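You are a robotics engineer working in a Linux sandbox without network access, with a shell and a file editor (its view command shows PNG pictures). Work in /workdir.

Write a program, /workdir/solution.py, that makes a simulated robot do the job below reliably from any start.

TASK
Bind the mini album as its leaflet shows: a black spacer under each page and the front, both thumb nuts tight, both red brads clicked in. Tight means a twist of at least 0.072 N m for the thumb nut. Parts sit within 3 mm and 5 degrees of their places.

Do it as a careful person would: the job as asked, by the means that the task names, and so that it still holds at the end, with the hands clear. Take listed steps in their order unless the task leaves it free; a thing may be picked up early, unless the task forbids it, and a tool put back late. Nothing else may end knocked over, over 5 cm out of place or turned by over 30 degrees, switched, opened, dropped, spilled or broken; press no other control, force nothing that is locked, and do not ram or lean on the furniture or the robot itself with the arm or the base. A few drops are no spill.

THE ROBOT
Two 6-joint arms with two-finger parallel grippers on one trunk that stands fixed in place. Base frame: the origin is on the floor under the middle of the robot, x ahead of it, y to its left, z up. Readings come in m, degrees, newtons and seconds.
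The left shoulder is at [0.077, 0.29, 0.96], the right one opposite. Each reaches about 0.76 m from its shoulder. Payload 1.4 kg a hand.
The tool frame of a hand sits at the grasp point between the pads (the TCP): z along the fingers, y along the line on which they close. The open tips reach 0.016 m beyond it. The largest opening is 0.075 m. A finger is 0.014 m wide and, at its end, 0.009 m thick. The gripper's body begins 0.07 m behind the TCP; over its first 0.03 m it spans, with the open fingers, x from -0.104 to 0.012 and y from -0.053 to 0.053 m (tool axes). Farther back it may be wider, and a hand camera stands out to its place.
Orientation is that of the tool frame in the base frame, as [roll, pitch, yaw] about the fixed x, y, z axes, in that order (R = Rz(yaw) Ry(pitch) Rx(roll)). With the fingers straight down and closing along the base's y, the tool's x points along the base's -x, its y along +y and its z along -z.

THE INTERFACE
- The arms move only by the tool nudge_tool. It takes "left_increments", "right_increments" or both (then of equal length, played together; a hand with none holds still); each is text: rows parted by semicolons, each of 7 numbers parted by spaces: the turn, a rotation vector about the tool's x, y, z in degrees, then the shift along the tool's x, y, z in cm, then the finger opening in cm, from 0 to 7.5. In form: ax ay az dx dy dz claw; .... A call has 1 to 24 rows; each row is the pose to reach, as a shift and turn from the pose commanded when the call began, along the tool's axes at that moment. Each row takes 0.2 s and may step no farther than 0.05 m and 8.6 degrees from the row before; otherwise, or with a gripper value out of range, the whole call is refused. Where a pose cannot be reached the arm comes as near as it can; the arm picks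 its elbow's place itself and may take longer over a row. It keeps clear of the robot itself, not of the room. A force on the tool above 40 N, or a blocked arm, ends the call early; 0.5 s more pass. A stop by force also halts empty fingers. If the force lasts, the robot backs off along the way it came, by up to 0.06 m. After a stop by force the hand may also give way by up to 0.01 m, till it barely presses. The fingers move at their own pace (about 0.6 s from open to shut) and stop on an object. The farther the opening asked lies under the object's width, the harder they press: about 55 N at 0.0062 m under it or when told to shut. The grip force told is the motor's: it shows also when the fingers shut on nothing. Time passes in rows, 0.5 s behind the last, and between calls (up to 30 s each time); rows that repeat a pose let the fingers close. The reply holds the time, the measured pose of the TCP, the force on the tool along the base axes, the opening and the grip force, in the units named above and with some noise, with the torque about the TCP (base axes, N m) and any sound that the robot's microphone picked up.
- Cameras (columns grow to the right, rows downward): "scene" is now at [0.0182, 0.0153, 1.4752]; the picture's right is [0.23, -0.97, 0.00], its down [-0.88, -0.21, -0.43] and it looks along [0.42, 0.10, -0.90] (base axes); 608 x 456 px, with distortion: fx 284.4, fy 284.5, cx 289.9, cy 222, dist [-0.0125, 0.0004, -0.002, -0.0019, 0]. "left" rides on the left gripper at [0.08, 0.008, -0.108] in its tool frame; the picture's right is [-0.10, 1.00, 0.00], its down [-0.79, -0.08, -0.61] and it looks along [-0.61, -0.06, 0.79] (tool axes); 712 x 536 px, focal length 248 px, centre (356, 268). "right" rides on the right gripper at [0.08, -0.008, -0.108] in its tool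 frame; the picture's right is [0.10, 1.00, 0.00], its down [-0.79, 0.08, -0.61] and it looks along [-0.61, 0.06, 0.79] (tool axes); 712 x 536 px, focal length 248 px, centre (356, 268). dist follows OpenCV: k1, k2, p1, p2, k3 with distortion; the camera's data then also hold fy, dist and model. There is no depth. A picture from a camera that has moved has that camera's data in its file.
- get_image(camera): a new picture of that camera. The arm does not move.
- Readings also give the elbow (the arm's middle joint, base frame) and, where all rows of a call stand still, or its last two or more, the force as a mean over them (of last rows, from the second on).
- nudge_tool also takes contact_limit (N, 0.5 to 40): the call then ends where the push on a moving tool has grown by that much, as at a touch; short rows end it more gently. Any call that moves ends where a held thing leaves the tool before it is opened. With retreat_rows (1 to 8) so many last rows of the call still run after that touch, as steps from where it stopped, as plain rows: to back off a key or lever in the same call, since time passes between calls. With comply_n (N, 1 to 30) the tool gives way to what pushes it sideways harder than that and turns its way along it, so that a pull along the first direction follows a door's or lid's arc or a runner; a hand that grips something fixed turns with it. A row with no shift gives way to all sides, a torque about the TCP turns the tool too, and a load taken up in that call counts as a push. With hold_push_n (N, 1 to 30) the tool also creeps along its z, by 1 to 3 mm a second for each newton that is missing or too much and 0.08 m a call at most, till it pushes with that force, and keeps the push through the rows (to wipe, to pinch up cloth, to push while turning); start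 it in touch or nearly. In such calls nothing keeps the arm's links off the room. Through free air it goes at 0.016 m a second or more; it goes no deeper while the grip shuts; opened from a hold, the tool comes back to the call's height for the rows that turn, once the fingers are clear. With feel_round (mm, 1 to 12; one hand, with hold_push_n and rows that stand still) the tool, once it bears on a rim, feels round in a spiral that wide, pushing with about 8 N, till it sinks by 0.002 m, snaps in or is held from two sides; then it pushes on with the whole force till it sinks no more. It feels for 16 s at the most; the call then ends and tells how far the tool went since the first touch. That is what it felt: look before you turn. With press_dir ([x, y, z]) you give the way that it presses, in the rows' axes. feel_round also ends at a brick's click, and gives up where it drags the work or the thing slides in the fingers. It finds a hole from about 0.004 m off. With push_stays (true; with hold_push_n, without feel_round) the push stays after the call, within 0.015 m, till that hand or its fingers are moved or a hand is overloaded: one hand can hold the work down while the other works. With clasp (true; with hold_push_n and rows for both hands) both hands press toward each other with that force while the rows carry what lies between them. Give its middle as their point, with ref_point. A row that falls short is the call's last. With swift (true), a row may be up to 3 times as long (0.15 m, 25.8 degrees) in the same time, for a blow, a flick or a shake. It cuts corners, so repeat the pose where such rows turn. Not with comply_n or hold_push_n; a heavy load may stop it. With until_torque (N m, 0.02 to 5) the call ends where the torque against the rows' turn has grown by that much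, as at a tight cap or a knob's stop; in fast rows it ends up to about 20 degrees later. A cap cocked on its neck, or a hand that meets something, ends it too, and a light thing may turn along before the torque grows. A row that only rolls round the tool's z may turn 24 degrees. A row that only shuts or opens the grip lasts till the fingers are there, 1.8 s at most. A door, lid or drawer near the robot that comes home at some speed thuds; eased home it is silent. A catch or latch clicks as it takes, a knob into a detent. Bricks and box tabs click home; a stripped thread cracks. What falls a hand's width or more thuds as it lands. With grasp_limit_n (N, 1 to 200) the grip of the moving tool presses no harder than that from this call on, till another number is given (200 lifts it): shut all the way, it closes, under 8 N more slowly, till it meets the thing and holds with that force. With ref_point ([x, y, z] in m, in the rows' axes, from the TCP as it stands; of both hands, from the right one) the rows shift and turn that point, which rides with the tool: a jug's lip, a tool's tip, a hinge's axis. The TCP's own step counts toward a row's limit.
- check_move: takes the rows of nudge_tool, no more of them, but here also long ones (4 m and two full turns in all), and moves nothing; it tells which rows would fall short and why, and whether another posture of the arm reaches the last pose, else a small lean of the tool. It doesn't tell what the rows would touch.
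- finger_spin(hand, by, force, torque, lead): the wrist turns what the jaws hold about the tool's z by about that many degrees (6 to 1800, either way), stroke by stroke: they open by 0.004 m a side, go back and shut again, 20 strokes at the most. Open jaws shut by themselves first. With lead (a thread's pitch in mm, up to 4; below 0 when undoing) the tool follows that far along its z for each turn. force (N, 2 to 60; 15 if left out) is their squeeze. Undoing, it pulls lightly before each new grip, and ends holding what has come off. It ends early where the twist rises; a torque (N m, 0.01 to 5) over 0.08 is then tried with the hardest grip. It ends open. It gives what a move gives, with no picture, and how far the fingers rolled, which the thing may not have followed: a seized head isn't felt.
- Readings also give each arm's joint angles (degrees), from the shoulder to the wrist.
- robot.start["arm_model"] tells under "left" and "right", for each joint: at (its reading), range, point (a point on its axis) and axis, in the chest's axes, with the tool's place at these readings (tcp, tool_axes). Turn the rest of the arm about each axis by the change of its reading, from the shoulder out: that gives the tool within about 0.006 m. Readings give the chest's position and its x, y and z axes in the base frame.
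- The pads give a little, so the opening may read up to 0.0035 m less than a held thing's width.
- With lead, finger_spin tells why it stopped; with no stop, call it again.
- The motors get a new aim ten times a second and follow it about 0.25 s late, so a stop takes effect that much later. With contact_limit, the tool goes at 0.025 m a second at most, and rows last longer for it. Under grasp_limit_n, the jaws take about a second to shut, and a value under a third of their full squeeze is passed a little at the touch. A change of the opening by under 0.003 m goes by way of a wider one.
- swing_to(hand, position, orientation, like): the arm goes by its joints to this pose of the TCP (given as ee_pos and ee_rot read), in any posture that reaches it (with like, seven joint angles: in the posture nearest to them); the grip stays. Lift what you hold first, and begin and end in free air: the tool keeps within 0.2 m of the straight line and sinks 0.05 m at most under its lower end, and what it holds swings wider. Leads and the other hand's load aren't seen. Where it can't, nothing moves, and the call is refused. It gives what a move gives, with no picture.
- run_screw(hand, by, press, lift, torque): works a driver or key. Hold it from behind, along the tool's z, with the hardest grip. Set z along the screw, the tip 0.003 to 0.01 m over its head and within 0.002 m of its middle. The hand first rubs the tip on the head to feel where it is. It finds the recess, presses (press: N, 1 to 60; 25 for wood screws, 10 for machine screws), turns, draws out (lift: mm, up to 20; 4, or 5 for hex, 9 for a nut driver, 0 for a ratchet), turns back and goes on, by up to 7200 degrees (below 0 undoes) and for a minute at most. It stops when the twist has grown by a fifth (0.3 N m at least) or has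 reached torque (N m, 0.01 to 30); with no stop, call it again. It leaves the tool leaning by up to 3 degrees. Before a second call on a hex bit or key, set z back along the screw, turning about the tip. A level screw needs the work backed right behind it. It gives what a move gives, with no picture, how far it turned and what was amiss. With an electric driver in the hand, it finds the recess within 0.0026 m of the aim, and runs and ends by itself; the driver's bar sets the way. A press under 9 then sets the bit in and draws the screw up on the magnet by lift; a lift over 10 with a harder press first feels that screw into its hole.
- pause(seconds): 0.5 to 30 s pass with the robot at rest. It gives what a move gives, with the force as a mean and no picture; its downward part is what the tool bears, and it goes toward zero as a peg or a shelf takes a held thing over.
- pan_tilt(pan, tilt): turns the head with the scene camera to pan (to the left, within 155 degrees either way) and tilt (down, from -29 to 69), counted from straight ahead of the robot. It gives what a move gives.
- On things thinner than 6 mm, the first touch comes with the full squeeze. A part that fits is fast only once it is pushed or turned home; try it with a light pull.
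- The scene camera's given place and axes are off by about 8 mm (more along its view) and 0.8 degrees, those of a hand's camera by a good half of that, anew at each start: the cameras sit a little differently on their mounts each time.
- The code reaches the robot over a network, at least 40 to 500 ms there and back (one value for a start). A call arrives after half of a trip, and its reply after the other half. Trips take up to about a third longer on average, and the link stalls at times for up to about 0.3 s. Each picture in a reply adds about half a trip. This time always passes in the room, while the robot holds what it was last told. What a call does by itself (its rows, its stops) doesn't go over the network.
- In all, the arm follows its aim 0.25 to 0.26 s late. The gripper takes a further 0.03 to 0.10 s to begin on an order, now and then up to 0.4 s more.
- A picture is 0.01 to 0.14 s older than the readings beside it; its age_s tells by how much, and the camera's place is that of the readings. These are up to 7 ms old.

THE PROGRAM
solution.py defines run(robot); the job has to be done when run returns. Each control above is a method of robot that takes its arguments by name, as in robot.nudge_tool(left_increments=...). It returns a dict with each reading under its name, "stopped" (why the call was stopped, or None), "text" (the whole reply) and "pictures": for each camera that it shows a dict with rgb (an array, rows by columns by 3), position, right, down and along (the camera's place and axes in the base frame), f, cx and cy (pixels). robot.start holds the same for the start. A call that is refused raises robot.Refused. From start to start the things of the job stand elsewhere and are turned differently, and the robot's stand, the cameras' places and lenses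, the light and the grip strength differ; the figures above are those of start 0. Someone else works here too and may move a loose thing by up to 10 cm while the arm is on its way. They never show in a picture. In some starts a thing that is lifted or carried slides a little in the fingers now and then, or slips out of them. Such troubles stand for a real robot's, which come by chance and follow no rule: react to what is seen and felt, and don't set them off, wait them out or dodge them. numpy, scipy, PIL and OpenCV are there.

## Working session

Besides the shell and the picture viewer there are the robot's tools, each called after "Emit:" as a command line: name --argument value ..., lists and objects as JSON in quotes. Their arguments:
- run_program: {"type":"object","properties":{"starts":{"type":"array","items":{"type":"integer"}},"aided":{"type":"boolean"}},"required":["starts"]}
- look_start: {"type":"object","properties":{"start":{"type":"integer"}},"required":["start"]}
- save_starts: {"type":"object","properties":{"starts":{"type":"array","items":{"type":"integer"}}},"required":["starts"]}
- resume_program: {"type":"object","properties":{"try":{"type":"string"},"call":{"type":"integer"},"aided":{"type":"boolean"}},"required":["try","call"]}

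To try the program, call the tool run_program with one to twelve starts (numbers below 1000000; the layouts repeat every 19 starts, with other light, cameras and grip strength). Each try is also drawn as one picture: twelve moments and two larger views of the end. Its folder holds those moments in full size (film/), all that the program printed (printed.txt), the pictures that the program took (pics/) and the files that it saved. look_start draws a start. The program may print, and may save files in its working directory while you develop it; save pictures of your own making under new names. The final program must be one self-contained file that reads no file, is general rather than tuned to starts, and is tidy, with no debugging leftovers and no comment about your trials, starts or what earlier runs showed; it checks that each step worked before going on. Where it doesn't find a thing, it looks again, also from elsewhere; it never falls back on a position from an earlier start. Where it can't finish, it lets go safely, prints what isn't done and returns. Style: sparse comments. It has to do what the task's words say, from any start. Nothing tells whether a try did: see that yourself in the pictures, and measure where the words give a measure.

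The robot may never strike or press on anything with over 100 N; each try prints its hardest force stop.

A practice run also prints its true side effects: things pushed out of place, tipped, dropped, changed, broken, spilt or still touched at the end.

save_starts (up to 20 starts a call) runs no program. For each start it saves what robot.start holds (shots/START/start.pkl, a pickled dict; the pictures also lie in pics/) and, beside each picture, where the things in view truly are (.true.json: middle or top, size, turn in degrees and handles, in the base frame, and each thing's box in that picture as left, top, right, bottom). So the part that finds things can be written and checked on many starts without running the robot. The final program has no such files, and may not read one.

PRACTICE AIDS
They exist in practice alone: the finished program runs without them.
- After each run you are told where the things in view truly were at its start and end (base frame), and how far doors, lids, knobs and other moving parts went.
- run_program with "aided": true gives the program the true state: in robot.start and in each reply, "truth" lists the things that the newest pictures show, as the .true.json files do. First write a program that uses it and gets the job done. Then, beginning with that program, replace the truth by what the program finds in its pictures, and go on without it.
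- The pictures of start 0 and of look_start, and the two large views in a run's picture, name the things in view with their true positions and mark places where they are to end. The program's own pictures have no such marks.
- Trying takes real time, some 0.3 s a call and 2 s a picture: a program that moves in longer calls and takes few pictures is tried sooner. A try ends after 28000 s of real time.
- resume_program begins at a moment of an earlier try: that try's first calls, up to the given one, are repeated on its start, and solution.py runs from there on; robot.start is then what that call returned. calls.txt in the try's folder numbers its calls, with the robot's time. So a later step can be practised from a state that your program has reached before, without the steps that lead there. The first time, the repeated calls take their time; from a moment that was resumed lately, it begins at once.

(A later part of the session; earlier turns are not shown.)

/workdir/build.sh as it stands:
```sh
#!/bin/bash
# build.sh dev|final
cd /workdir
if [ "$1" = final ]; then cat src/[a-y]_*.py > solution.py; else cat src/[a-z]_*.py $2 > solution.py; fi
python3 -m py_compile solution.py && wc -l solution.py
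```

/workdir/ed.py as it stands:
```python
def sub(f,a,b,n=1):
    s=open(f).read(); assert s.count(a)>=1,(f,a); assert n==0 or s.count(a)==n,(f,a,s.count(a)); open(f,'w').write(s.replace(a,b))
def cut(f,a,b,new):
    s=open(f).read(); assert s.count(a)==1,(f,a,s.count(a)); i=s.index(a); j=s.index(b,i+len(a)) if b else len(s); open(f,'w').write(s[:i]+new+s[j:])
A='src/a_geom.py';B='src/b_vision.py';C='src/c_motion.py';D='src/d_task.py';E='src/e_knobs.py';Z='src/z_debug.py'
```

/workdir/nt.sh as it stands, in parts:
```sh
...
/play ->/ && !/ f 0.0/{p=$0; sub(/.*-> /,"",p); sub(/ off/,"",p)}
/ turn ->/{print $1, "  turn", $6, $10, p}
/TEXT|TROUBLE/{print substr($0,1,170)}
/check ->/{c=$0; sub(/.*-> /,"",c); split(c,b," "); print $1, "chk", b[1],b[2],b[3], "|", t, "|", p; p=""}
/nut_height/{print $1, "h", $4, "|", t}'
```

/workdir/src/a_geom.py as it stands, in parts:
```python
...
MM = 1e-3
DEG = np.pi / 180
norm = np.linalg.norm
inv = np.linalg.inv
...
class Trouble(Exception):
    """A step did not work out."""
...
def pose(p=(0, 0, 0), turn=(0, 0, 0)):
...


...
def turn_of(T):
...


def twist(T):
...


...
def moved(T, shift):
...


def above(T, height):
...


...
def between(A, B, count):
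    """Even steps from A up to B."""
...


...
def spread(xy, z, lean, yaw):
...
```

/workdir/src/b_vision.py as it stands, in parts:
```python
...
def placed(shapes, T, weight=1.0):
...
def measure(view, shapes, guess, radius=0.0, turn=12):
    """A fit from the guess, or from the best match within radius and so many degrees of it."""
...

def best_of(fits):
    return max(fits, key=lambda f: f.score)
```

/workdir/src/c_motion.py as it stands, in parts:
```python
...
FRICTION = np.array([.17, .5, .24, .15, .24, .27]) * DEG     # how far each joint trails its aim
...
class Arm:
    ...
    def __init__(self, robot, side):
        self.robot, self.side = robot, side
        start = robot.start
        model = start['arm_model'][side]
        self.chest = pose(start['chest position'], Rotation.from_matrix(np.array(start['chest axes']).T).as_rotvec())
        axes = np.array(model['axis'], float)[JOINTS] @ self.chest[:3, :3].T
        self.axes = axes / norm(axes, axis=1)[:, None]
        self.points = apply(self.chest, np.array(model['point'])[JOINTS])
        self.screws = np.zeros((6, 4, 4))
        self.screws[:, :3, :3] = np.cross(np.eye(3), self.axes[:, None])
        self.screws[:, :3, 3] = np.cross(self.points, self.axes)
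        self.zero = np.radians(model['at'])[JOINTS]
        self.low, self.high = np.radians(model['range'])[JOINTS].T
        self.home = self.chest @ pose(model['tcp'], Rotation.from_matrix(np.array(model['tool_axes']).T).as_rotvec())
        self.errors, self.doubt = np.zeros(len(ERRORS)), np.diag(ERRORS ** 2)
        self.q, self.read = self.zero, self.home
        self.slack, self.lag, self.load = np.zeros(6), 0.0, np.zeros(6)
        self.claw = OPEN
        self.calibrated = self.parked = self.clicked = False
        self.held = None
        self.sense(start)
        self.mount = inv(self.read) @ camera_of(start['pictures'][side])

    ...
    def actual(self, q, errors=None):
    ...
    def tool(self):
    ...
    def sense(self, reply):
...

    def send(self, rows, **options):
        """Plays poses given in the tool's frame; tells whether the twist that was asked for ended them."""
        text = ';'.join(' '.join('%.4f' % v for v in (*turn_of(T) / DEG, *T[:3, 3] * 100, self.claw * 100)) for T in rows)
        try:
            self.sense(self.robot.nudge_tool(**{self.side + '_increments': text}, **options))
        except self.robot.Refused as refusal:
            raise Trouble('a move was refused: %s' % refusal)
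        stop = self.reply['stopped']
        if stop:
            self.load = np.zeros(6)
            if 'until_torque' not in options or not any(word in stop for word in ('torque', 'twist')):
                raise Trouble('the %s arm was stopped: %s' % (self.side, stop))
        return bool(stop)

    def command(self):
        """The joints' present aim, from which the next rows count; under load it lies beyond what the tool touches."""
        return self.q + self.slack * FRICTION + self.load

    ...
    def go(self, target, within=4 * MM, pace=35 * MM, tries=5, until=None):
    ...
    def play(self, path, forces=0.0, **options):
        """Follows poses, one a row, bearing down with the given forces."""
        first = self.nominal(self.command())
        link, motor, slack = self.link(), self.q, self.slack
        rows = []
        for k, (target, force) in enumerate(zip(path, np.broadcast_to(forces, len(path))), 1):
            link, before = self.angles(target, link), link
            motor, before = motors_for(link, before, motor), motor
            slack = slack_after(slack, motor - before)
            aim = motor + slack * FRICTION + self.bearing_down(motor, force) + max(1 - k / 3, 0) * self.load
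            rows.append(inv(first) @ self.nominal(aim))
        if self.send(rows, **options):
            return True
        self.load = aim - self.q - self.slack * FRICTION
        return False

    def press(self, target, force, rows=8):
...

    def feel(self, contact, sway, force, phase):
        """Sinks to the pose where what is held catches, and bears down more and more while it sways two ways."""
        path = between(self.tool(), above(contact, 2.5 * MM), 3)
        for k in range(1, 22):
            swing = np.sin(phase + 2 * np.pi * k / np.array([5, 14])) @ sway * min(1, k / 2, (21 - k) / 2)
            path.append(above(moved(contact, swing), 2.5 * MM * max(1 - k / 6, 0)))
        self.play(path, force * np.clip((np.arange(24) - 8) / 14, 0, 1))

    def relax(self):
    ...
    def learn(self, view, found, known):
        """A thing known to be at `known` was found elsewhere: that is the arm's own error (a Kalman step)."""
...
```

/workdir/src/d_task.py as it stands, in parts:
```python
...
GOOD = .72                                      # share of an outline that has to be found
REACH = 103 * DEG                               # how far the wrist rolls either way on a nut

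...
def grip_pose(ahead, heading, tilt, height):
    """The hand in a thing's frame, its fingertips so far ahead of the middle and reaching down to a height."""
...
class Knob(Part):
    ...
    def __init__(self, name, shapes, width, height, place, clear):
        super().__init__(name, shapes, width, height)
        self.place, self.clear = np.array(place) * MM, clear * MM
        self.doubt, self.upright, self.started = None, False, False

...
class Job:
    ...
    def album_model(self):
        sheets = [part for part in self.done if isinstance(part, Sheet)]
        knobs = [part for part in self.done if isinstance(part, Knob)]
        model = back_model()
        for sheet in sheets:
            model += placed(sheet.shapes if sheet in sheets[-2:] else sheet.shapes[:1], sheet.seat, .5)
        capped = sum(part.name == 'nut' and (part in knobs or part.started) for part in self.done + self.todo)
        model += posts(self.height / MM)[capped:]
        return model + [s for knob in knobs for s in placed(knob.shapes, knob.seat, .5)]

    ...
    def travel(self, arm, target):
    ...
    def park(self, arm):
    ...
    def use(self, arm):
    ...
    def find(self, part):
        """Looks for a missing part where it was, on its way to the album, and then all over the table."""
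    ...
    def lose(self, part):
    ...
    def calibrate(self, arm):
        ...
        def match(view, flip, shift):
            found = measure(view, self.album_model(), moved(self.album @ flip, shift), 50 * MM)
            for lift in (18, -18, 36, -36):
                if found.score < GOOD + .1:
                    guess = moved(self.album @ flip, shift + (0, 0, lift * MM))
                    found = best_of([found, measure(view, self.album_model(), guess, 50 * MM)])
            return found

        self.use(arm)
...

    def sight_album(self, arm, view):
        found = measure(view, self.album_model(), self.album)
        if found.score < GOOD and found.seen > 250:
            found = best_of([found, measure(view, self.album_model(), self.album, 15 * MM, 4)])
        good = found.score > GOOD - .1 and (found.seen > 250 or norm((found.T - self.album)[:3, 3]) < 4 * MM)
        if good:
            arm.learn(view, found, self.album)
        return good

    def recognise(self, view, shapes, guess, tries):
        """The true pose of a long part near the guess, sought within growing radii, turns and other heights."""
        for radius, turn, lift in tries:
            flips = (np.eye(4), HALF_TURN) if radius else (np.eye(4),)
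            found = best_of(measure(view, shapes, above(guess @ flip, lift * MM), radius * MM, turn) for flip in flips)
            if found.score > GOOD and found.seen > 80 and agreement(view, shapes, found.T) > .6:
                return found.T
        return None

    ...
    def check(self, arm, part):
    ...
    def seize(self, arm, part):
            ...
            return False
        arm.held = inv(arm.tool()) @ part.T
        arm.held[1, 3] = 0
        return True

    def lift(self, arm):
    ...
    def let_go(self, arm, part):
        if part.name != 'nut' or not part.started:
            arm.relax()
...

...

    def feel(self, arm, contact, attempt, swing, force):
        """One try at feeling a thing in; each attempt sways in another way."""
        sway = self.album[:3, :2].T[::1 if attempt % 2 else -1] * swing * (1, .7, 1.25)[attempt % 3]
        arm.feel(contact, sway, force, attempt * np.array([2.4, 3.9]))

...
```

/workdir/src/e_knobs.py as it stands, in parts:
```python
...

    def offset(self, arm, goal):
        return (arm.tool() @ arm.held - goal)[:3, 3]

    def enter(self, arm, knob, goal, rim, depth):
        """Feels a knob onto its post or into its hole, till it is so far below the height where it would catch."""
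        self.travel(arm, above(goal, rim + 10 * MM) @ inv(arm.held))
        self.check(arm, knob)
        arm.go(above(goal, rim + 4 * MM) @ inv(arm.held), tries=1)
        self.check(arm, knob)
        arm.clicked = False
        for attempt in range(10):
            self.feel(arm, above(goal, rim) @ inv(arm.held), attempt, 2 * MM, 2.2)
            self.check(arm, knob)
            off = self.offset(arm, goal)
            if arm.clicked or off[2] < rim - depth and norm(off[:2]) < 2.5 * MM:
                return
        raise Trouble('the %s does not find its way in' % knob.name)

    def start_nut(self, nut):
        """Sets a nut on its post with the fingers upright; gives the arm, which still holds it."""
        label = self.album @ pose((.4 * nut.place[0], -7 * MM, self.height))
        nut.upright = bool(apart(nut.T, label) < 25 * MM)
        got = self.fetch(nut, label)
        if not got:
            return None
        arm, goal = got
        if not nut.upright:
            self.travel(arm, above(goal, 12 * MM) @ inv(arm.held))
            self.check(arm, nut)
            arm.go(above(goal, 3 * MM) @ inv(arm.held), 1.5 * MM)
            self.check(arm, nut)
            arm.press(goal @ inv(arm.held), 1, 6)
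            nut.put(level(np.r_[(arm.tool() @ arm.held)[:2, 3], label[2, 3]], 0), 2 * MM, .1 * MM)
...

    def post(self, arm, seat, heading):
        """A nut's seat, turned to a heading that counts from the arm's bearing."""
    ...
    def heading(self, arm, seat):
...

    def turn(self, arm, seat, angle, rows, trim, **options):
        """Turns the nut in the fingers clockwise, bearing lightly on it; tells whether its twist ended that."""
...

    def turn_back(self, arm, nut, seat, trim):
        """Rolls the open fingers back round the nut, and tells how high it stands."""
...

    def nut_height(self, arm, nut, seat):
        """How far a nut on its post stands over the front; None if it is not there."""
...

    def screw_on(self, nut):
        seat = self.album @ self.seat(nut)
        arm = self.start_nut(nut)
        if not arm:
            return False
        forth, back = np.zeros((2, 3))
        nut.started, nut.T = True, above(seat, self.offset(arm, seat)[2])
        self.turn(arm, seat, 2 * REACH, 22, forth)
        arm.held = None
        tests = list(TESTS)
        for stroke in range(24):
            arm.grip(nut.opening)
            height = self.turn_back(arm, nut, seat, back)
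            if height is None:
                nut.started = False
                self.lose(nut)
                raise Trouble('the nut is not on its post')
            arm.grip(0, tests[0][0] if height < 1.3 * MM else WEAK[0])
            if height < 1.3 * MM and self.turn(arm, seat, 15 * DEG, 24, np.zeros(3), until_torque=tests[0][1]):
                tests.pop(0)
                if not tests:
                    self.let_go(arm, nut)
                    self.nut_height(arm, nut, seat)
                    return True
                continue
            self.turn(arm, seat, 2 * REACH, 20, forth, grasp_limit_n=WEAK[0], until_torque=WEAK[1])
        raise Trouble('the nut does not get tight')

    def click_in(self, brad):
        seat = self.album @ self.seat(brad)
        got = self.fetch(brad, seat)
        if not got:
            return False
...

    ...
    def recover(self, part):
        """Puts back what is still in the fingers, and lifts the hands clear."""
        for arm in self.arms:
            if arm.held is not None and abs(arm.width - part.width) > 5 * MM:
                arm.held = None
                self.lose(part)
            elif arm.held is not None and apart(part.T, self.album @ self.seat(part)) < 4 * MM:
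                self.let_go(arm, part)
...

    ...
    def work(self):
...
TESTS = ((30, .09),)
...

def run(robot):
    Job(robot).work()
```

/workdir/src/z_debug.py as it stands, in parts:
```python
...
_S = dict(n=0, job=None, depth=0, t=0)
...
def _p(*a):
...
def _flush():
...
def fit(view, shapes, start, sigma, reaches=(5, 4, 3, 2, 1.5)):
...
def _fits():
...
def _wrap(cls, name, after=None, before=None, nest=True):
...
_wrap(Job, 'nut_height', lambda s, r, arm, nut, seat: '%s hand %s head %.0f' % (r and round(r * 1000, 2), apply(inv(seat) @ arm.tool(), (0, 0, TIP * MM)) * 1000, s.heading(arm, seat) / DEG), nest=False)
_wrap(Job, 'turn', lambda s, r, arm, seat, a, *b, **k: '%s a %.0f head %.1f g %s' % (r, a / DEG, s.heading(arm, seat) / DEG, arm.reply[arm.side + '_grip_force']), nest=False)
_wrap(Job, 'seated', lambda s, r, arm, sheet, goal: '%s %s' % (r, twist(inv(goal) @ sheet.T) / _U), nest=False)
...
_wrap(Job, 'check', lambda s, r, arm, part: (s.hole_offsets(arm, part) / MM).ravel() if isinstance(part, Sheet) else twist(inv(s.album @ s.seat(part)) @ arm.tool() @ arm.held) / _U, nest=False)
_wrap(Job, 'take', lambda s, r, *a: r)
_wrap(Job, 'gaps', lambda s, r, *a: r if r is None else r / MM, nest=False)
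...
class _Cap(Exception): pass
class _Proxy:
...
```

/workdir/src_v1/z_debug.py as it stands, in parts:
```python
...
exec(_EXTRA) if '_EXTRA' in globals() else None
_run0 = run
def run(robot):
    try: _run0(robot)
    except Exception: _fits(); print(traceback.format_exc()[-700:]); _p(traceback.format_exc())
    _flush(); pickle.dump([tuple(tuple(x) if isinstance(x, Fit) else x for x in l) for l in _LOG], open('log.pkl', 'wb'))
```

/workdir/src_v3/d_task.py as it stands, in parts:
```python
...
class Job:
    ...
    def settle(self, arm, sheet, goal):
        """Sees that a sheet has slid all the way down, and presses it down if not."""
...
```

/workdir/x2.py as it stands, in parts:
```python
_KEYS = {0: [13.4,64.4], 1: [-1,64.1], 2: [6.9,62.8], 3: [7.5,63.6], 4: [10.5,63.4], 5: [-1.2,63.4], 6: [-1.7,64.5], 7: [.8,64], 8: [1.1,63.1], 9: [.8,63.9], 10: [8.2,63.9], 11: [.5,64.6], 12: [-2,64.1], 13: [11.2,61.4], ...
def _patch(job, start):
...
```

```bash
cd /workdir && cp -r src src_v5 && cat > /tmp/e1.py <<'EOF'
from ed import *
sub(B,'''def best_of(fits):''','''def settle(view, shapes, found):
    """Tries a fit again from close by, since it may have caught on an edge next to the right one."""
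    for shift in np.vstack([np.diag([3.5, 3.5, 5]), -np.diag([3.5, 3.5, 5])])[[0, 3, 1, 4, 2, 5]] * MM:
        if .4 < found.score < .95:
            other = fit(view, shapes, found.T @ pose(shift), spread(3, 3, 1.5, 2), (4, 3, 2, 1.5))
            found = other if other.score > found.score + .03 and other.seen > .85 * found.seen else found
    return found


def best_of(fits):''')
sub(D,'''                    found = best_of([found, measure(view, self.album_model(), guess, 50 * MM)])
            return found
''','''                    found = best_of([found, measure(view, self.album_model(), guess, 50 * MM)])
            return settle(view, self.album_model(), found)
''')
cut(D,'    def sight_album(','    def recognise(','''    def sight_album(self, arm, view):
        model = self.album_model()
        found = settle(view, model, measure(view, model, self.album))
        if found.score < GOOD and found.seen > 250:
            found = best_of([found, settle(view, model, measure(view, model, self.album, 15 * MM, 4))])
        good = found.score > GOOD - .1 and (found.seen > 250 or norm((found.T - self.album)[:3, 3]) < 4 * MM)
        if good:
            arm.learn(view, found, self.album)
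        return good

''')
sub(D,'''                return found.T
        return None''','''                return settle(view, shapes, found).T
        return None''')
sub(D,'''            model += placed(sheet.shapes if sheet in sheets[-2:] else sheet.shapes[:1], sheet.seat, .5)''',
'''            model += placed(sheet.shapes if sheet in sheets[-2:] else sheet.shapes[:1], sheet.seat, 1 if sheet.name == 'front' else .5)''')
sub(D,'''REACH = 103 * DEG  ''','''THREAD = 6 * 360 * DEG                          # how far a nut turns from where it takes hold
REACH = 103 * DEG  ''')
sub(D,"self.doubt, self.upright, self.started = None, False, False","self.doubt, self.upright, self.arm, self.turned = None, False, None, 0.0")
sub(D,"(part in knobs or part.started)","part.arm is not None")
sub(D,"if part.name != 'nut' or not part.started:","if part.name != 'nut' or part.arm is None:")
sub(D,"capped = sum(part.name == 'nut' and part.arm is not None for","capped = sum(part.name == 'nut' and part.arm is not None for")
sub(D,'''        arm.held = inv(arm.tool()) @ part.T
        arm.held[1, 3] = 0
''','''        arm.held = inv(arm.tool()) @ part.T
        arm.held[1, 3] = 0
        arm.taken = arm.link(), arm.tool()
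''')
sub(C,"        self.held = None\n","        self.held = self.taken = None\n")
sub(C,'''    def feel(self, contact, sway, force, phase):
        """Sinks to the pose where what is held catches, and bears down more and more while it sways two ways."""
        path = between(self.tool(), above(contact, 2.5 * MM), 3)
        for k in range(1, 22):
            swing = np.sin(phase + 2 * np.pi * k / np.array([5, 14])) @ sway * min(1, k / 2, (21 - k) / 2)
            path.append(above(moved(contact, swing), 2.5 * MM * max(1 - k / 6, 0)))
        self.play(path, force * np.clip((np.arange(24) - 8) / 14, 0, 1))
''','''    def feel(self, contact, sway, force, phase, ease_off):
        """Sinks to the pose where what is held catches, and bears down more and more while it sways two ways."""
        start = 2.5 * MM * ease_off
        path = between(self.tool(), above(contact, start), 3)
        for k in range(1, 22):
            swing = np.sin(phase + 2 * np.pi * k / np.array([5, 14])) @ sway * min(1, k / 2, (21 - k) / 2)
            path.append(above(moved(contact, swing), start * max(1 - k / 6, 0)))
        self.play(path, force * np.clip((np.arange(24) - 8) / 14, 0 if ease_off else .25, 1))
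''')
sub(D,'''    def feel(self, arm, contact, attempt, swing, force):''','''    def feel(self, arm, contact, attempt, swing, force, ease_off=True):''')
sub(D,"attempt * np.array([2.4, 3.9]))","attempt * np.array([2.4, 3.9]), ease_off)")

cut(E,'    def offset(self, arm, goal):','    def start_nut(','''    def offset(self, arm, goal):
        return (arm.tool() @ arm.held - goal)[:3, 3]

    def check_knob(self, arm, knob):
        """As check; a knob that was taken up close by keeps the distance from the camera that the joints tell."""
        self.check(arm, knob)
        if knob.upright:
            link, then = arm.taken
            ray = (arm.held - arm.mount)[:3, 3] / norm((arm.held - arm.mount)[:3, 3])
            arm.held = moved(arm.held, -ray * (ray @ (inv(then) @ arm.actual(link))[:3, 3]))
            arm.taken = link, arm.actual(link)

    def enter(self, arm, knob, goal, rim, depth):
        """Feels a knob onto its post or into its hole, till it is so far below the height where it would catch."""
        self.travel(arm, above(goal, rim + 10 * MM) @ inv(arm.held))
        self.check_knob(arm, knob)
        arm.go(above(goal, rim + 4 * MM) @ inv(arm.held), tries=1)
        self.check_knob(arm, knob)
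        arm.clicked, sunk = False, 0.0
        ahead = (arm.tool() @ (-1, 0, 1, 0))[:3] * (1, 1, 0)
        for attempt, aside in enumerate((0, 0, 1.5, -1.5, 0, 2.5, -2.5, 0)):
            doubtful = sunk > .4 * depth
            contact = moved(above(goal, rim - max(sunk, 0)), aside * MM * ahead / norm(ahead) * (not doubtful))
            self.feel(arm, contact @ inv(arm.held), attempt, 2 * MM, 2.4, not doubtful)
            self.check_knob(arm, knob)
            off = self.offset(arm, goal)
            sunk = (rim - off[2]) * (norm(off[:2]) < 2.5 * MM)
            if arm.clicked or sunk > depth * (.45 if doubtful else 1):
                return
        raise Trouble('the %s does not find its way in' % knob.name)

''')
sub(E,'''        arm, goal = got
        if not nut.upright:
''','''        arm, goal = got
        if not nut.upright or arm.width > nut.width + .5 * MM:
''')
cut(E,'    def turn(self, arm','    def turn_back(','''    def turn(self, arm, nut, seat, angle, rows, trim):
        """Turns the nut in the fingers clockwise, bearing lightly on it; tells by how much the wrist stays behind."""
        begin = self.heading(arm, seat)
        grip = inv(self.post(arm, seat, begin)) @ arm.tool()
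        angle = min(angle, begin + REACH)
        speeds = np.r_[0, .4, .8, np.ones(rows - 5), .6, .2]
        path = [moved(self.post(arm, seat, begin - t * angle) @ grip, t * trim) for t in np.cumsum(speeds) / speeds.sum()]
        try:
            arm.play(path, 1.3, swift=True)
        finally:
            nut.turned += begin - self.heading(arm, seat)
        trim[:2] += .6 * (arm.tool() - path[-1])[:2, 3].clip(-3 * MM, 3 * MM)
        trim[:2] = trim[:2].clip(-4 * MM, 4 * MM)
        return self.heading(arm, seat) - begin + angle

    def tighten(self, arm, nut, seat):
        """A stroke in short steps with a firm grip; True as soon as the nut withstands the wrist."""
        arm.grip(0, 42)
        while self.heading(arm, seat) > 8 * DEG - REACH:
            behind = self.turn(arm, nut, seat, 18 * DEG, 7, np.zeros(3))
            if behind > .7 * DEG and arm.reply[arm.side + '_wrist_torque'][2] > TIGHT:
                return True
        return False

''')
cut(E,'    def screw_on(self, nut):','    def click_in(','''    def screw_on(self, nut):
        seat = self.album @ self.seat(nut)
        forth, back = np.zeros((2, 3))
        if nut.arm is None:
            arm = nut.arm = self.start_nut(nut)
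            if not arm:
                return False
            nut.T, nut.turned = above(seat, self.offset(arm, seat)[2]), 0.0
            arm.held = None
            arm.grip(0, 20)
            self.turn(arm, nut, seat, 2 * REACH, 22, forth)
        else:
            arm = nut.arm
            self.use(arm)
            self.travel(arm, self.post(arm, seat, REACH) @ grip_pose(0, 0, 0, 25 * MM))
            self.nut_height(arm, nut, seat)
        for _ in range(18):
            arm.grip(nut.opening)
            if self.turn_back(arm, nut, seat, back) is None:
                nut.arm = None
                self.lose(nut)
                raise Trouble('the nut is not on its post')
            if nut.turned < THREAD - 2 * REACH - 30 * DEG:
                arm.grip(0, 14)
                self.turn(arm, nut, seat, 2 * REACH, 20, forth)
            elif self.tighten(arm, nut, seat):
                self.let_go(arm, nut)
                height = self.nut_height(arm, nut, seat)
                return height is not None and height < 2.5 * MM
        raise Trouble('the nut does not get tight')

''')
sub(D,"REACH = 103 * DEG  ","TIGHT = .17                                     # N m read at the wrist, of which up to .09 is friction\nREACH = 103 * DEG  ")
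cut(E,'''        for arm in self.arms:
            self.park(arm)


TESTS''',None,'''
    def withdraw(self):
        """Opens the fingers and takes the hands away."""
        for arm in self.arms:
            for _ in range(3):
                try:
                    if arm.held is not None:
                        self.let_go(arm, self.todo[0])
                    self.park(arm)
                except Trouble as trouble:
                    print(trouble)


def run(robot):
    job = Job(robot)
    try:
        job.work()
    except Trouble as trouble:
        print(trouble)
    job.withdraw()
    print('Not done: ' + ', '.join(part.name for part in job.todo) if job.todo else 'The album is bound.')
''')
cut(C,'    def send(self, rows','    def command(self):','''    def send(self, rows, **options):
        """Plays poses given in the tool's frame."""
        text = ';'.join(' '.join('%.4f' % v for v in (*turn_of(T) / DEG, *T[:3, 3] * 100, self.claw * 100)) for T in rows)
        try:
            self.sense(self.robot.nudge_tool(**{self.side + '_increments': text}, **options))
        except self.robot.Refused as refusal:
            raise Trouble('a move was refused: %s' % refusal)
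        if self.reply['stopped']:
            self.load = np.zeros(6)
            raise Trouble('the %s arm was stopped: %s' % (self.side, self.reply['stopped']))

''')
sub(C,'''        if self.send(rows, **options):
            return True
        self.load = aim - self.q - self.slack * FRICTION
        return False
''','''        self.send(rows, **options)
        self.load = aim - self.q - self.slack * FRICTION
''')
# debug
sub(Z,"lambda s, r, arm, seat, a, *b, **k: '%s a %.0f head %.1f g %s' % (r, a / DEG,","lambda s, r, arm, nut, seat, a, *b, **k: '%.2f a %.0f sum %.0f head %.1f g %s' % (r / DEG, a / DEG, nut.turned / DEG,")
sub(Z,"_wrap(Job, 'take', ","_wrap(Job, 'check_knob', lambda s, r, arm, part: twist(inv(s.album @ s.seat(part)) @ arm.tool() @ arm.held) / _U, nest=False)\n_wrap(Job, 'take', ")
cut(Z,"def run(robot):",None,'''_run0 = run
_Job0 = Job.__init__
def _Job(self, robot):
    _Job0(self, robot); _S['job'] = self
    if '_patch' in globals(): _patch(self, robot.start)
Job.__init__ = _Job
def run(robot):
    try: _run0(_Proxy(robot))
    except _Cap: print('cap; left', len(_S['job'].todo))
    except Exception: _fits(); print(traceback.format_exc()[-400:]); _p(traceback.format_exc())
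    _flush(); pickle.dump([tuple(tuple(x) if isinstance(x, Fit) else x for x in l) for l in _LOG], open('log.pkl', 'wb'))
''')
EOF
python3 /tmp/e1.py && grep -n "started" src/*.py; sed -n '/def recover/,/def fit_part/p' src/e_knobs.py
```

```text
    def recover(self, part):
        """Puts back what is still in the fingers, and lifts the hands clear."""
        for arm in self.arms:
            if arm.held is not None and abs(arm.width - part.width) > 5 * MM:
                arm.held = None
                self.lose(part)
            elif arm.held is not None and apart(part.T, self.album @ self.seat(part)) < 4 * MM:
                self.let_go(arm, part)
            elif arm.held is not None:
                arm.rise(self.album[2, 3] + 68 * MM)
                self.lay_down(arm, part, part.T)
            elif not arm.parked:
                arm.grip(part.opening)
            if not arm.parked:
                arm.rise(self.album[2, 3] + 80 * MM)

    def fit_part(self, part):
```

```bash
cd /workdir && cat > /tmp/e2.py <<'EOF'
from ed import *
sub(E,"            arm.grip(0, 20)\n","")
sub(E,"arm.width > nut.width + .5 * MM","arm.width > nut.width - .4 * MM")
sub(E,'''                height = self.nut_height(arm, nut, seat)
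                return height is not None and height < 2.5 * MM
''','''                height = self.nut_height(arm, nut, seat)
                return nut.turned > THREAD - 90 * DEG or height is not None and height < 2.5 * MM
''')
EOF
python3 /tmp/e2.py; cat > x3.py <<'EOF'

def _patch(job, start):
    _S['cap'] = 1500
EOF
./build.sh dev x3.py && python3 lint.py
```

```text
1743 solution.py
unused globals ['_time']
unknown attrs {'score', 'seen'}
unused methods {'__getattr__'} unused attrs set()
```

```bash
cd /workdir && python3 - <<'EOF'
s=open('x2.py').read().split('def _patch')[0]
s+='''def _patch(job, start):
    k = min(_KEYS, key=lambda k: norm(np.subtract(_KEYS[k], start['head pan, tilt'])))
    _S['cap'] = 330
    job.todo = job.todo[10:11] if k % 2 else job.todo[11:12]
    job.height = 3.7 * MM
    job.seat = lambda part: pose((*part.place, 31 * MM))
    job.find = lambda part: (_ for _ in ()).throw(_Cap()) if len(part.refuted) > 1 or job.vacant else Job.find(job, part)
'''
open('x2.py','w').write(s)
EOF
./build.sh dev x2.py; sed -i 's/\/check ->\//\/check_knob ->\//; s/print \$1, "  turn", \$6, \$10, p/print $1, "  turn lag", $4, "sum", $8, "g", $12, p/' nt.sh; cat nt.sh
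```

```text
1749 solution.py
#!/bin/bash
# nt.sh RUN [from] : compact nut trace (one line per turn)
sed 's/  */ /g; s/\[ /[/g; s/ \]/]/g' runs/$1/trace.txt | awk -v a=${2:-0} '/ feel /{on=1} !on{next} $1+0<a{next}
/TRUE/{t=$0; sub(/.*TRUE /,"",t); gsub(/nut |back /,"",t)}
/play ->/ && !/ f 0.0/{p=$0; sub(/.*-> /,"",p); sub(/ off/,"",p)}
/ turn ->/{print $1, "  turn lag", $4, "sum", $8, "g", $12, p}
/TEXT|TROUBLE/{print substr($0,1,170)}
/check_knob ->/{c=$0; sub(/.*-> /,"",c); split(c,b," "); print $1, "chk", b[1],b[2],b[3], "|", t, "|", p; p=""}
/nut_height/{print $1, "h", $4, "|", t}'
```

Emit:
run_program --starts '[0,1,2,4,5,8,9,10]' --aided true

```text
start 0: the program ran to its end; ended at 97 s after 66 calls; force stops 0; side effects: none; picture: runs/016_start0/film.png
truly, at the start (base frame, m): spacer strip middle [0.412, 0.16, 0.76], turned 38.0 degrees; album page middle [0.259, 0.115, 0.761], turned -143.0 degrees; spacer strip middle [0.441, 0.123, 0.76], turned 38.0 degrees; album page middle [0.59, -0.182, 0.761], turned 58.0 degrees; spacer strip middle [0.47, 0.086, 0.76], turned 38.0 degrees; album page middle [0.514, -0.134, 0.761], turned 58.0 degrees; spacer strip middle [0.498, 0.049, 0.76], turned 38.0 degrees; album page middle [0.206, 0.188, 0.761], turned -143.0 degrees; spacer strip middle [0.527, 0.012, 0.76], turned 38.0 degrees; album front middle [0.328, 0.275, 0.759], turned -45.0 degrees; thumb nut middle [0.578, -0.046, 0.752], turned -148.0 degrees; berry brad middle [0.624, -0.009, 0.757], turned -148.0 degrees; thumb nut middle [0.683, -0.138, 0.752], turned -134.0 degrees; berry brad middle [0.65, -0.052, 0.757], turned -148.0 degrees; page rest middle [0.233, 0.152, 0.751], turned -53.0 degrees; album back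 middle [0.377, -0.026, 0.778], turned -45.0 degrees
truly, at the end (base frame, m): spacer strip middle [0.412, 0.16, 0.76], turned 38.0 degrees; album page middle [0.259, 0.115, 0.761], turned -143.0 degrees; spacer strip middle [0.441, 0.123, 0.76], turned 38.0 degrees; album page middle [0.59, -0.182, 0.761], turned 58.0 degrees; spacer strip middle [0.47, 0.086, 0.76], turned 38.0 degrees; album page middle [0.514, -0.134, 0.761], turned 58.0 degrees; spacer strip middle [0.498, 0.049, 0.76], turned 38.0 degrees; album page middle [0.206, 0.188, 0.761], turned -143.0 degrees; spacer strip middle [0.527, 0.012, 0.76], turned 38.0 degrees; album front middle [0.328, 0.275, 0.759], turned -45.0 degrees; thumb nut middle [0.578, -0.046, 0.752], turned -148.0 degrees; berry brad middle [0.624, -0.009, 0.757], turned -148.0 degrees; thumb nut middle [0.71, -0.125, 0.752], turned 164.0 degrees; berry brad middle [0.65, -0.052, 0.757], turned -148.0 degrees; brad block middle [0.637, -0.031, 0.75], turned -58.0 degrees; page rest middle [0.552, -0.158, 0.751], turned -32.0 degrees
truly, parts that move: red gift box right lid wing turns from 90 (shut) to 0 (open) degrees: 0 at the start, 0 to 0 on the way, 0 at the end
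cap; left 1

start 1: the program ran to its end; ended at 249 s after 162 calls; force stops 0; side effects: album back is still touched; picture: runs/016_start1/film.png
truly, at the start (base frame, m): spacer strip middle [0.414, 0.131, 0.76], turned 45.0 degrees; album page middle [0.276, 0.109, 0.761], turned -144.0 degrees; spacer strip middle [0.447, 0.098, 0.76], turned 45.0 degrees; album page middle [0.59, -0.218, 0.761], turned 53.0 degrees; spacer strip middle [0.481, 0.065, 0.76], turned 45.0 degrees; album page middle [0.518, -0.164, 0.761], turned 53.0 degrees; spacer strip middle [0.514, 0.031, 0.76], turned 45.0 degrees; album page middle [0.223, 0.181, 0.761], turned -144.0 degrees; spacer strip middle [0.547, -0.002, 0.76], turned 45.0 degrees; album front middle [0.321, 0.259, 0.759], turned -38.0 degrees; thumb nut middle [0.599, -0.039, 0.752], turned -105.0 degrees; berry brad middle [0.634, -0.072, 0.757], turned -131.0 degrees; thumb nut middle [0.59, -0.096, 0.752], turned -135.0 degrees; berry brad middle [0.671, -0.105, 0.757], turned -131.0 degrees; page rest middle [0.249, 0.145, 0.751], turned -54.0 degrees; album back middle [0.377, -0.026, 0.778], turned -45.0 degrees
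truly, at the end (base frame, m): spacer strip middle [0.414, 0.131, 0.76], turned 45.0 degrees; album page middle [0.276, 0.109, 0.761], turned -144.0 degrees; spacer strip middle [0.447, 0.098, 0.76], turned 45.0 degrees; album page middle [0.59, -0.218, 0.761], turned 53.0 degrees; spacer strip middle [0.481, 0.065, 0.76], turned 45.0 degrees; album page middle [0.518, -0.164, 0.761], turned 53.0 degrees; spacer strip middle [0.514, 0.031, 0.76], turned 45.0 degrees; album page middle [0.223, 0.181, 0.761], turned -144.0 degrees; spacer strip middle [0.547, -0.002, 0.76], turned 45.0 degrees; album front middle [0.321, 0.259, 0.759], turned -38.0 degrees; thumb nut middle [0.394, 0.013, 0.764], turned 72.0 degrees; album back middle [0.384, -0.018, 0.788], turned -45.0 degrees; spacer rest middle [0.481, 0.065, 0.751], turned -45.0 degrees; page rest middle [0.249, 0.145, 0.751], turned -54.0 degrees; red gift box right lid wing middle [0.205, 0.432, 0.746], turned to 0.0 degrees (shut 90.0, open 0.0); page rest middle [0.554, -0.191, 0.751], turned -37.0 degrees
truly, parts that move: red gift box right lid wing turns from 90 (shut) to 0 (open) degrees: 0 at the start, 0 to 0 on the way, 0 at the end
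the nut does not find its way in
cap; left 1

start 2: the program ran to its end; ended at 263 s after 130 calls; force stops 0; side effects: none; picture: runs/016_start2/film.png
truly, at the start (base frame, m): spacer strip middle [0.404, 0.128, 0.76], turned 45.0 degrees; album page middle [0.282, 0.093, 0.761], turned -135.0 degrees; spacer strip middle [0.437, 0.095, 0.76], turned 45.0 degrees; album page middle [0.585, -0.208, 0.761], turned 52.0 degrees; spacer strip middle [0.47, 0.062, 0.76], turned 45.0 degrees; album page middle [0.514, -0.153, 0.761], turned 52.0 degrees; spacer strip middle [0.504, 0.029, 0.76], turned 45.0 degrees; album page middle [0.219, 0.157, 0.761], turned -135.0 degrees; spacer strip middle [0.537, -0.004, 0.76], turned 45.0 degrees; album front middle [0.327, 0.229, 0.759], turned -29.0 degrees; thumb nut middle [0.619, -0.065, 0.752], turned -148.0 degrees; berry brad middle [0.635, -0.006, 0.757], turned -140.0 degrees; thumb nut middle [0.646, -0.097, 0.752], turned -113.0 degrees; berry brad middle [0.667, -0.044, 0.757], turned -140.0 degrees; page rest middle [0.25, 0.125, 0.751], turned -45.0 degrees; cover rest middle [0.327, 0.229, 0.751], turned 61.0 degrees
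truly, at the end (base frame, m): spacer strip middle [0.404, 0.128, 0.76], turned 45.0 degrees; album page middle [0.282, 0.093, 0.761], turned -135.0 degrees; spacer strip middle [0.437, 0.095, 0.76], turned 45.0 degrees; album page middle [0.585, -0.208, 0.761], turned 52.0 degrees; spacer strip middle [0.47, 0.062, 0.76], turned 45.0 degrees; album page middle [0.514, -0.153, 0.761], turned 52.0 degrees; spacer strip middle [0.504, 0.029, 0.76], turned 45.0 degrees; album page middle [0.219, 0.157, 0.761], turned -135.0 degrees; spacer strip middle [0.537, -0.004, 0.76], turned 45.0 degrees; album front middle [0.327, 0.229, 0.759], turned -29.0 degrees; thumb nut middle [0.419, -0.04, 0.797], turned -147.0 degrees; berry brad middle [0.635, -0.006, 0.757], turned -140.0 degrees; thumb nut middle [0.646, -0.097, 0.752], turned -113.0 degrees; red gift box right lid wing middle [0.205, 0.432, 0.746], turned to 0.0 degrees (shut 90.0, open 0.0); red gift box lid middle [0.14, 0.493, 0.746], turned to -0.0 degrees (shut 90.0, open 0.0); cover rest middle [0.327, 0.229, 0.751], turned 61.0 degrees
truly, parts that move: red gift box right lid wing turns from 90 (shut) to 0 (open) degrees: 0 at the start, 0 to 0 on the way, 0 at the end; red gift box right inner wall turns from 90 (shut) to 0 (open) degrees: 0 at the start, 0 to 0 on the way, 0 at the end; red gift box lid turns from 90 (shut) to 0 (open) degrees: -0 at the start, -0 to -0 on the way, -0 at the end; red gift box tuck flap turns from 90 (shut) to 0 (open) degrees: -0 at the start, -0 to -0 on the way, -0 at the end
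The album is bound.

start 4: the program ran to its end; ended at 303 s after 139 calls; force stops 0; side effects: none; picture: runs/016_start4/film.png
truly, at the start (base frame, m): spacer strip middle [0.398, 0.142, 0.76], turned 51.0 degrees; album page middle [0.276, 0.13, 0.761], turned -129.0 degrees; spacer strip middle [0.434, 0.112, 0.76], turned 51.0 degrees; album page middle [0.574, -0.19, 0.761], turned 41.0 degrees; spacer strip middle [0.471, 0.083, 0.76], turned 51.0 degrees; album page middle [0.514, -0.123, 0.761], turned 41.0 degrees; spacer strip middle [0.507, 0.053, 0.76], turned 51.0 degrees; album page middle [0.206, 0.187, 0.761], turned -129.0 degrees; spacer strip middle [0.543, 0.023, 0.76], turned 51.0 degrees; album front middle [0.33, 0.281, 0.759], turned -74.0 degrees; thumb nut middle [0.582, -0.061, 0.752], turned -139.0 degrees; berry brad middle [0.617, 0.001, 0.757], turned -145.0 degrees; thumb nut middle [0.679, -0.113, 0.752], turned -117.0 degrees; berry brad middle [0.646, -0.04, 0.757], turned -145.0 degrees; page rest middle [0.241, 0.158, 0.751], turned -39.0 degrees; album back middle [0.377, -0.026, 0.778], turned -45.0 degrees
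truly, at the end (base frame, m): spacer strip middle [0.398, 0.142, 0.76], turned 51.0 degrees; album page middle [0.276, 0.13, 0.761], turned -129.0 degrees; spacer strip middle [0.434, 0.112, 0.76], turned 51.0 degrees; album page middle [0.574, -0.19, 0.761], turned 41.0 degrees; spacer strip middle [0.471, 0.083, 0.76], turned 51.0 degrees; album page middle [0.514, -0.123, 0.761], turned 41.0 degrees; spacer strip middle [0.507, 0.053, 0.76], turned 51.0 degrees; album page middle [0.206, 0.187, 0.761], turned -129.0 degrees; spacer strip middle [0.543, 0.023, 0.76], turned 51.0 degrees; album front middle [0.33, 0.281, 0.759], turned -74.0 degrees; thumb nut middle [0.582, -0.061, 0.752], turned -139.0 degrees; berry brad middle [0.617, 0.001, 0.757], turned -145.0 degrees; thumb nut middle [0.419, -0.04, 0.797], turned -117.0 degrees; berry brad middle [0.646, -0.04, 0.757], turned -145.0 degrees; red gift box right lid wing middle [0.205, 0.432, 0.746], turned to 0.0 degrees (shut 90.0, open 0.0); cover rest middle [0.33, 0.281, 0.751], turned 16.0 degrees
truly, parts that move: red gift box right lid wing turns from 90 (shut) to 0 (open) degrees: 0 at the start, 0 to 0 on the way, 0 at the end; red gift box lid turns from 90 (shut) to 0 (open) degrees: -0 at the start, -0 to -0 on the way, -0 at the end
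The album is bound.

start 5: the program ran to its end; ended at 332 s after 174 calls; force stops 0; side effects: none; picture: runs/016_start5/film.png
truly, at the start (base frame, m): spacer strip middle [0.427, 0.142, 0.76], turned 48.0 degrees; album page middle [0.282, 0.1, 0.761], turned -126.0 degrees; spacer strip middle [0.461, 0.11, 0.76], turned 48.0 degrees; album page middle [0.591, -0.221, 0.761], turned 40.0 degrees; spacer strip middle [0.496, 0.078, 0.76], turned 48.0 degrees; album page middle [0.534, -0.151, 0.761], turned 40.0 degrees; spacer strip middle [0.531, 0.047, 0.76], turned 48.0 degrees; album page middle [0.209, 0.152, 0.761], turned -126.0 degrees; spacer strip middle [0.566, 0.015, 0.76], turned 48.0 degrees; album front middle [0.327, 0.228, 0.759], turned -44.0 degrees; thumb nut middle [0.506, -0.051, 0.752], turned -121.0 degrees; berry brad middle [0.689, -0.055, 0.757], turned -141.0 degrees; thumb nut middle [0.678, -0.125, 0.752], turned -127.0 degrees; berry brad middle [0.721, -0.094, 0.757], turned -141.0 degrees; page rest middle [0.245, 0.126, 0.751], turned -36.0 degrees; cover rest middle [0.327, 0.228, 0.751], turned 46.0 degrees
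truly, at the end (base frame, m): spacer strip middle [0.427, 0.142, 0.76], turned 48.0 degrees; album page middle [0.282, 0.1, 0.761], turned -126.0 degrees; spacer strip middle [0.461, 0.11, 0.76], turned 48.0 degrees; album page middle [0.591, -0.221, 0.761], turned 40.0 degrees; spacer strip middle [0.496, 0.078, 0.76], turned 48.0 degrees; album page middle [0.534, -0.151, 0.761], turned 40.0 degrees; spacer strip middle [0.531, 0.047, 0.76], turned 48.0 degrees; album page middle [0.209, 0.152, 0.761], turned -126.0 degrees; spacer strip middle [0.566, 0.015, 0.76], turned 48.0 degrees; album front middle [0.327, 0.228, 0.759], turned -44.0 degrees; thumb nut middle [0.506, -0.051, 0.752], turned -121.0 degrees; thumb nut middle [0.363, 0.016, 0.799], turned 38.0 degrees; album back middle [0.377, -0.027, 0.778], turned -45.0 degrees; spacer rest middle [0.496, 0.078, 0.751], turned -42.0 degrees; page rest middle [0.245, 0.126, 0.751], turned -36.0 degrees; cover rest middle [0.327, 0.228, 0.751], turned 46.0 degrees
truly, parts that move: red gift box right lid wing turns from 90 (shut) to 0 (open) degrees: 0 at the start, 0 to 0 on the way, 0 at the end
the nut does not find its way in
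cap; left 1

start 8: the program ran to its end; ended at 279 s after 150 calls; force stops 0; side effects: none; picture: runs/016_start8/film.png
truly, at the start (base frame, m): spacer strip middle [0.428, 0.125, 0.76], turned 45.0 degrees; album page middle [0.272, 0.127, 0.761], turned -137.0 degrees; spacer strip middle [0.461, 0.092, 0.76], turned 45.0 degrees; album page middle [0.572, -0.208, 0.761], turned 45.0 degrees; spacer strip middle [0.495, 0.059, 0.76], turned 45.0 degrees; album page middle [0.509, -0.144, 0.761], turned 45.0 degrees; spacer strip middle [0.528, 0.026, 0.76], turned 45.0 degrees; album page middle [0.211, 0.193, 0.761], turned -137.0 degrees; spacer strip middle [0.561, -0.008, 0.76], turned 45.0 degrees; album front middle [0.36, 0.218, 0.759], turned -37.0 degrees; thumb nut middle [0.599, -0.069, 0.752], turned -115.0 degrees; berry brad middle [0.656, -0.053, 0.757], turned -129.0 degrees; thumb nut middle [0.664, -0.159, 0.752], turned -146.0 degrees; berry brad middle [0.694, -0.085, 0.757], turned -129.0 degrees; page rest middle [0.242, 0.16, 0.751], turned -47.0 degrees; cover rest middle [0.36, 0.218, 0.751], turned 53.0 degrees
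truly, at the end (base frame, m): spacer strip middle [0.428, 0.125, 0.76], turned 45.0 degrees; album page middle [0.272, 0.127, 0.761], turned -137.0 degrees; spacer strip middle [0.461, 0.092, 0.76], turned 45.0 degrees; album page middle [0.572, -0.208, 0.761], turned 45.0 degrees; spacer strip middle [0.495, 0.059, 0.76], turned 45.0 degrees; album page middle [0.509, -0.144, 0.761], turned 45.0 degrees; spacer strip middle [0.528, 0.026, 0.76], turned 45.0 degrees; album page middle [0.211, 0.193, 0.761], turned -137.0 degrees; spacer strip middle [0.561, -0.008, 0.76], turned 45.0 degrees; album front middle [0.36, 0.218, 0.759], turned -37.0 degrees; thumb nut middle [0.599, -0.069, 0.752], turned -115.0 degrees; berry brad middle [0.656, -0.053, 0.757], turned -129.0 degrees; thumb nut middle [0.419, -0.04, 0.797], turned -145.0 degrees; berry brad middle [0.694, -0.085, 0.757], turned -129.0 degrees; red gift box right lid wing middle [0.205, 0.432, 0.746], turned to 0.0 degrees (shut 90.0, open 0.0); red gift box lid middle [0.14, 0.494, 0.746], turned to -0.0 degrees (shut 90.0, open 0.0)
truly, parts that move: red gift box right lid wing turns from 90 (shut) to 0 (open) degrees: 0 at the start, 0 to 0 on the way, 0 at the end; red gift box right inner wall turns from 90 (shut) to 0 (open) degrees: 0 at the start, 0 to 0 on the way, 0 at the end; red gift box lid turns from 90 (shut) to 0 (open) degrees: -0 at the start, -0 to -0 on the way, -0 at the end
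The album is bound.

start 9: the program ran to its end; ended at 274 s after 153 calls; force stops 0; side effects: none; picture: runs/016_start9/film.png
truly, at the start (base frame, m): spacer strip middle [0.411, 0.162, 0.76], turned 44.0 degrees; album page middle [0.268, 0.123, 0.761], turned -140.0 degrees; spacer strip middle [0.444, 0.128, 0.76], turned 44.0 degrees; album page middle [0.563, -0.186, 0.761], turned 49.0 degrees; spacer strip middle [0.476, 0.094, 0.76], turned 44.0 degrees; album page middle [0.495, -0.128, 0.761], turned 49.0 degrees; spacer strip middle [0.509, 0.06, 0.76], turned 44.0 degrees; album page middle [0.21, 0.192, 0.761], turned -140.0 degrees; spacer strip middle [0.541, 0.026, 0.76], turned 44.0 degrees; album front middle [0.319, 0.286, 0.759], turned -37.0 degrees; thumb nut middle [0.597, -0.076, 0.752], turned -132.0 degrees; berry brad middle [0.637, -0.037, 0.757], turned -126.0 degrees; thumb nut middle [0.62, 0.024, 0.752], turned -111.0 degrees; berry brad middle [0.677, -0.066, 0.757], turned -126.0 degrees; page rest middle [0.239, 0.157, 0.751], turned -50.0 degrees; album back middle [0.377, -0.026, 0.778], turned -45.0 degrees
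truly, at the end (base frame, m): spacer strip middle [0.411, 0.162, 0.76], turned 44.0 degrees; album page middle [0.268, 0.123, 0.761], turned -140.0 degrees; spacer strip middle [0.444, 0.128, 0.76], turned 44.0 degrees; album page middle [0.563, -0.186, 0.761], turned 49.0 degrees; spacer strip middle [0.476, 0.094, 0.76], turned 44.0 degrees; album page middle [0.495, -0.128, 0.761], turned 49.0 degrees; spacer strip middle [0.509, 0.06, 0.76], turned 44.0 degrees; album page middle [0.21, 0.192, 0.761], turned -140.0 degrees; spacer strip middle [0.541, 0.026, 0.76], turned 44.0 degrees; album front middle [0.319, 0.286, 0.759], turned -37.0 degrees; thumb nut middle [0.364, 0.017, 0.797], turned -126.0 degrees; berry brad middle [0.637, -0.037, 0.757], turned -126.0 degrees; thumb nut middle [0.62, 0.024, 0.752], turned -111.0 degrees; red gift box right lid wing middle [0.205, 0.432, 0.746], turned to 0.0 degrees (shut 90.0, open 0.0); cover rest middle [0.319, 0.286, 0.751], turned 53.0 degrees; red gift box lid middle [0.14, 0.494, 0.746], turned to -0.0 degrees (shut 90.0, open 0.0)
truly, parts that move: red gift box right lid wing turns from 90 (shut) to 0 (open) degrees: 0 at the start, 0 to 0 on the way, 0 at the end; red gift box right back ear turns from 90 (shut) to 0 (open) degrees: 0 at the start, 0 to 0 on the way, 0 at the end; red gift box lid turns from 90 (shut) to 0 (open) degrees: -0 at the start, -0 to -0 on the way, -0 at the end
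The album is bound.

start 10: the program ran to its end; ended at 321 s after 139 calls; force stops 0; side effects: none; picture: runs/016_start10/film.png
truly, at the start (base frame, m): spacer strip middle [0.419, 0.139, 0.76], turned 46.0 degrees; album page middle [0.272, 0.096, 0.761], turned -131.0 degrees; spacer strip middle [0.453, 0.107, 0.76], turned 46.0 degrees; album page middle [0.58, -0.195, 0.761], turned 60.0 degrees; spacer strip middle [0.486, 0.074, 0.76], turned 46.0 degrees; album page middle [0.502, -0.15, 0.761], turned 60.0 degrees; spacer strip middle [0.52, 0.041, 0.76], turned 46.0 degrees; album page middle [0.205, 0.155, 0.761], turned -131.0 degrees; spacer strip middle [0.553, 0.008, 0.76], turned 46.0 degrees; album front middle [0.334, 0.24, 0.759], turned -71.0 degrees; thumb nut middle [0.572, -0.059, 0.752], turned -159.0 degrees; berry brad middle [0.611, -0.017, 0.757], turned -118.0 degrees; thumb nut middle [0.666, -0.131, 0.752], turned -109.0 degrees; berry brad middle [0.656, -0.04, 0.757], turned -118.0 degrees; page rest middle [0.238, 0.125, 0.751], turned -41.0 degrees; cover rest middle [0.334, 0.24, 0.751], turned 19.0 degrees
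truly, at the end (base frame, m): spacer strip middle [0.419, 0.139, 0.76], turned 46.0 degrees; album page middle [0.272, 0.096, 0.761], turned -131.0 degrees; spacer strip middle [0.453, 0.107, 0.76], turned 46.0 degrees; album page middle [0.58, -0.195, 0.761], turned 60.0 degrees; spacer strip middle [0.486, 0.074, 0.76], turned 46.0 degrees; album page middle [0.502, -0.15, 0.761], turned 60.0 degrees; spacer strip middle [0.52, 0.041, 0.76], turned 46.0 degrees; album page middle [0.205, 0.155, 0.761], turned -131.0 degrees; spacer strip middle [0.553, 0.008, 0.76], turned 46.0 degrees; album front middle [0.334, 0.24, 0.759], turned -71.0 degrees; thumb nut middle [0.572, -0.059, 0.752], turned -159.0 degrees; berry brad middle [0.611, -0.017, 0.757], turned -118.0 degrees; thumb nut middle [0.42, -0.04, 0.797], turned -108.0 degrees; berry brad middle [0.656, -0.04, 0.757], turned -118.0 degrees; red gift box right lid wing middle [0.205, 0.432, 0.746], turned to 0.0 degrees (shut 90.0, open 0.0); cover rest middle [0.334, 0.24, 0.751], turned 19.0 degrees
truly, parts that move: red gift box right lid wing turns from 90 (shut) to 0 (open) degrees: 0 at the start, 0 to 0 on the way, 0 at the end; red gift box right inner wall turns from 90 (shut) to 0 (open) degrees: 0 at the start, 0 to 0 on the way, 0 at the end
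The album is bound.
```

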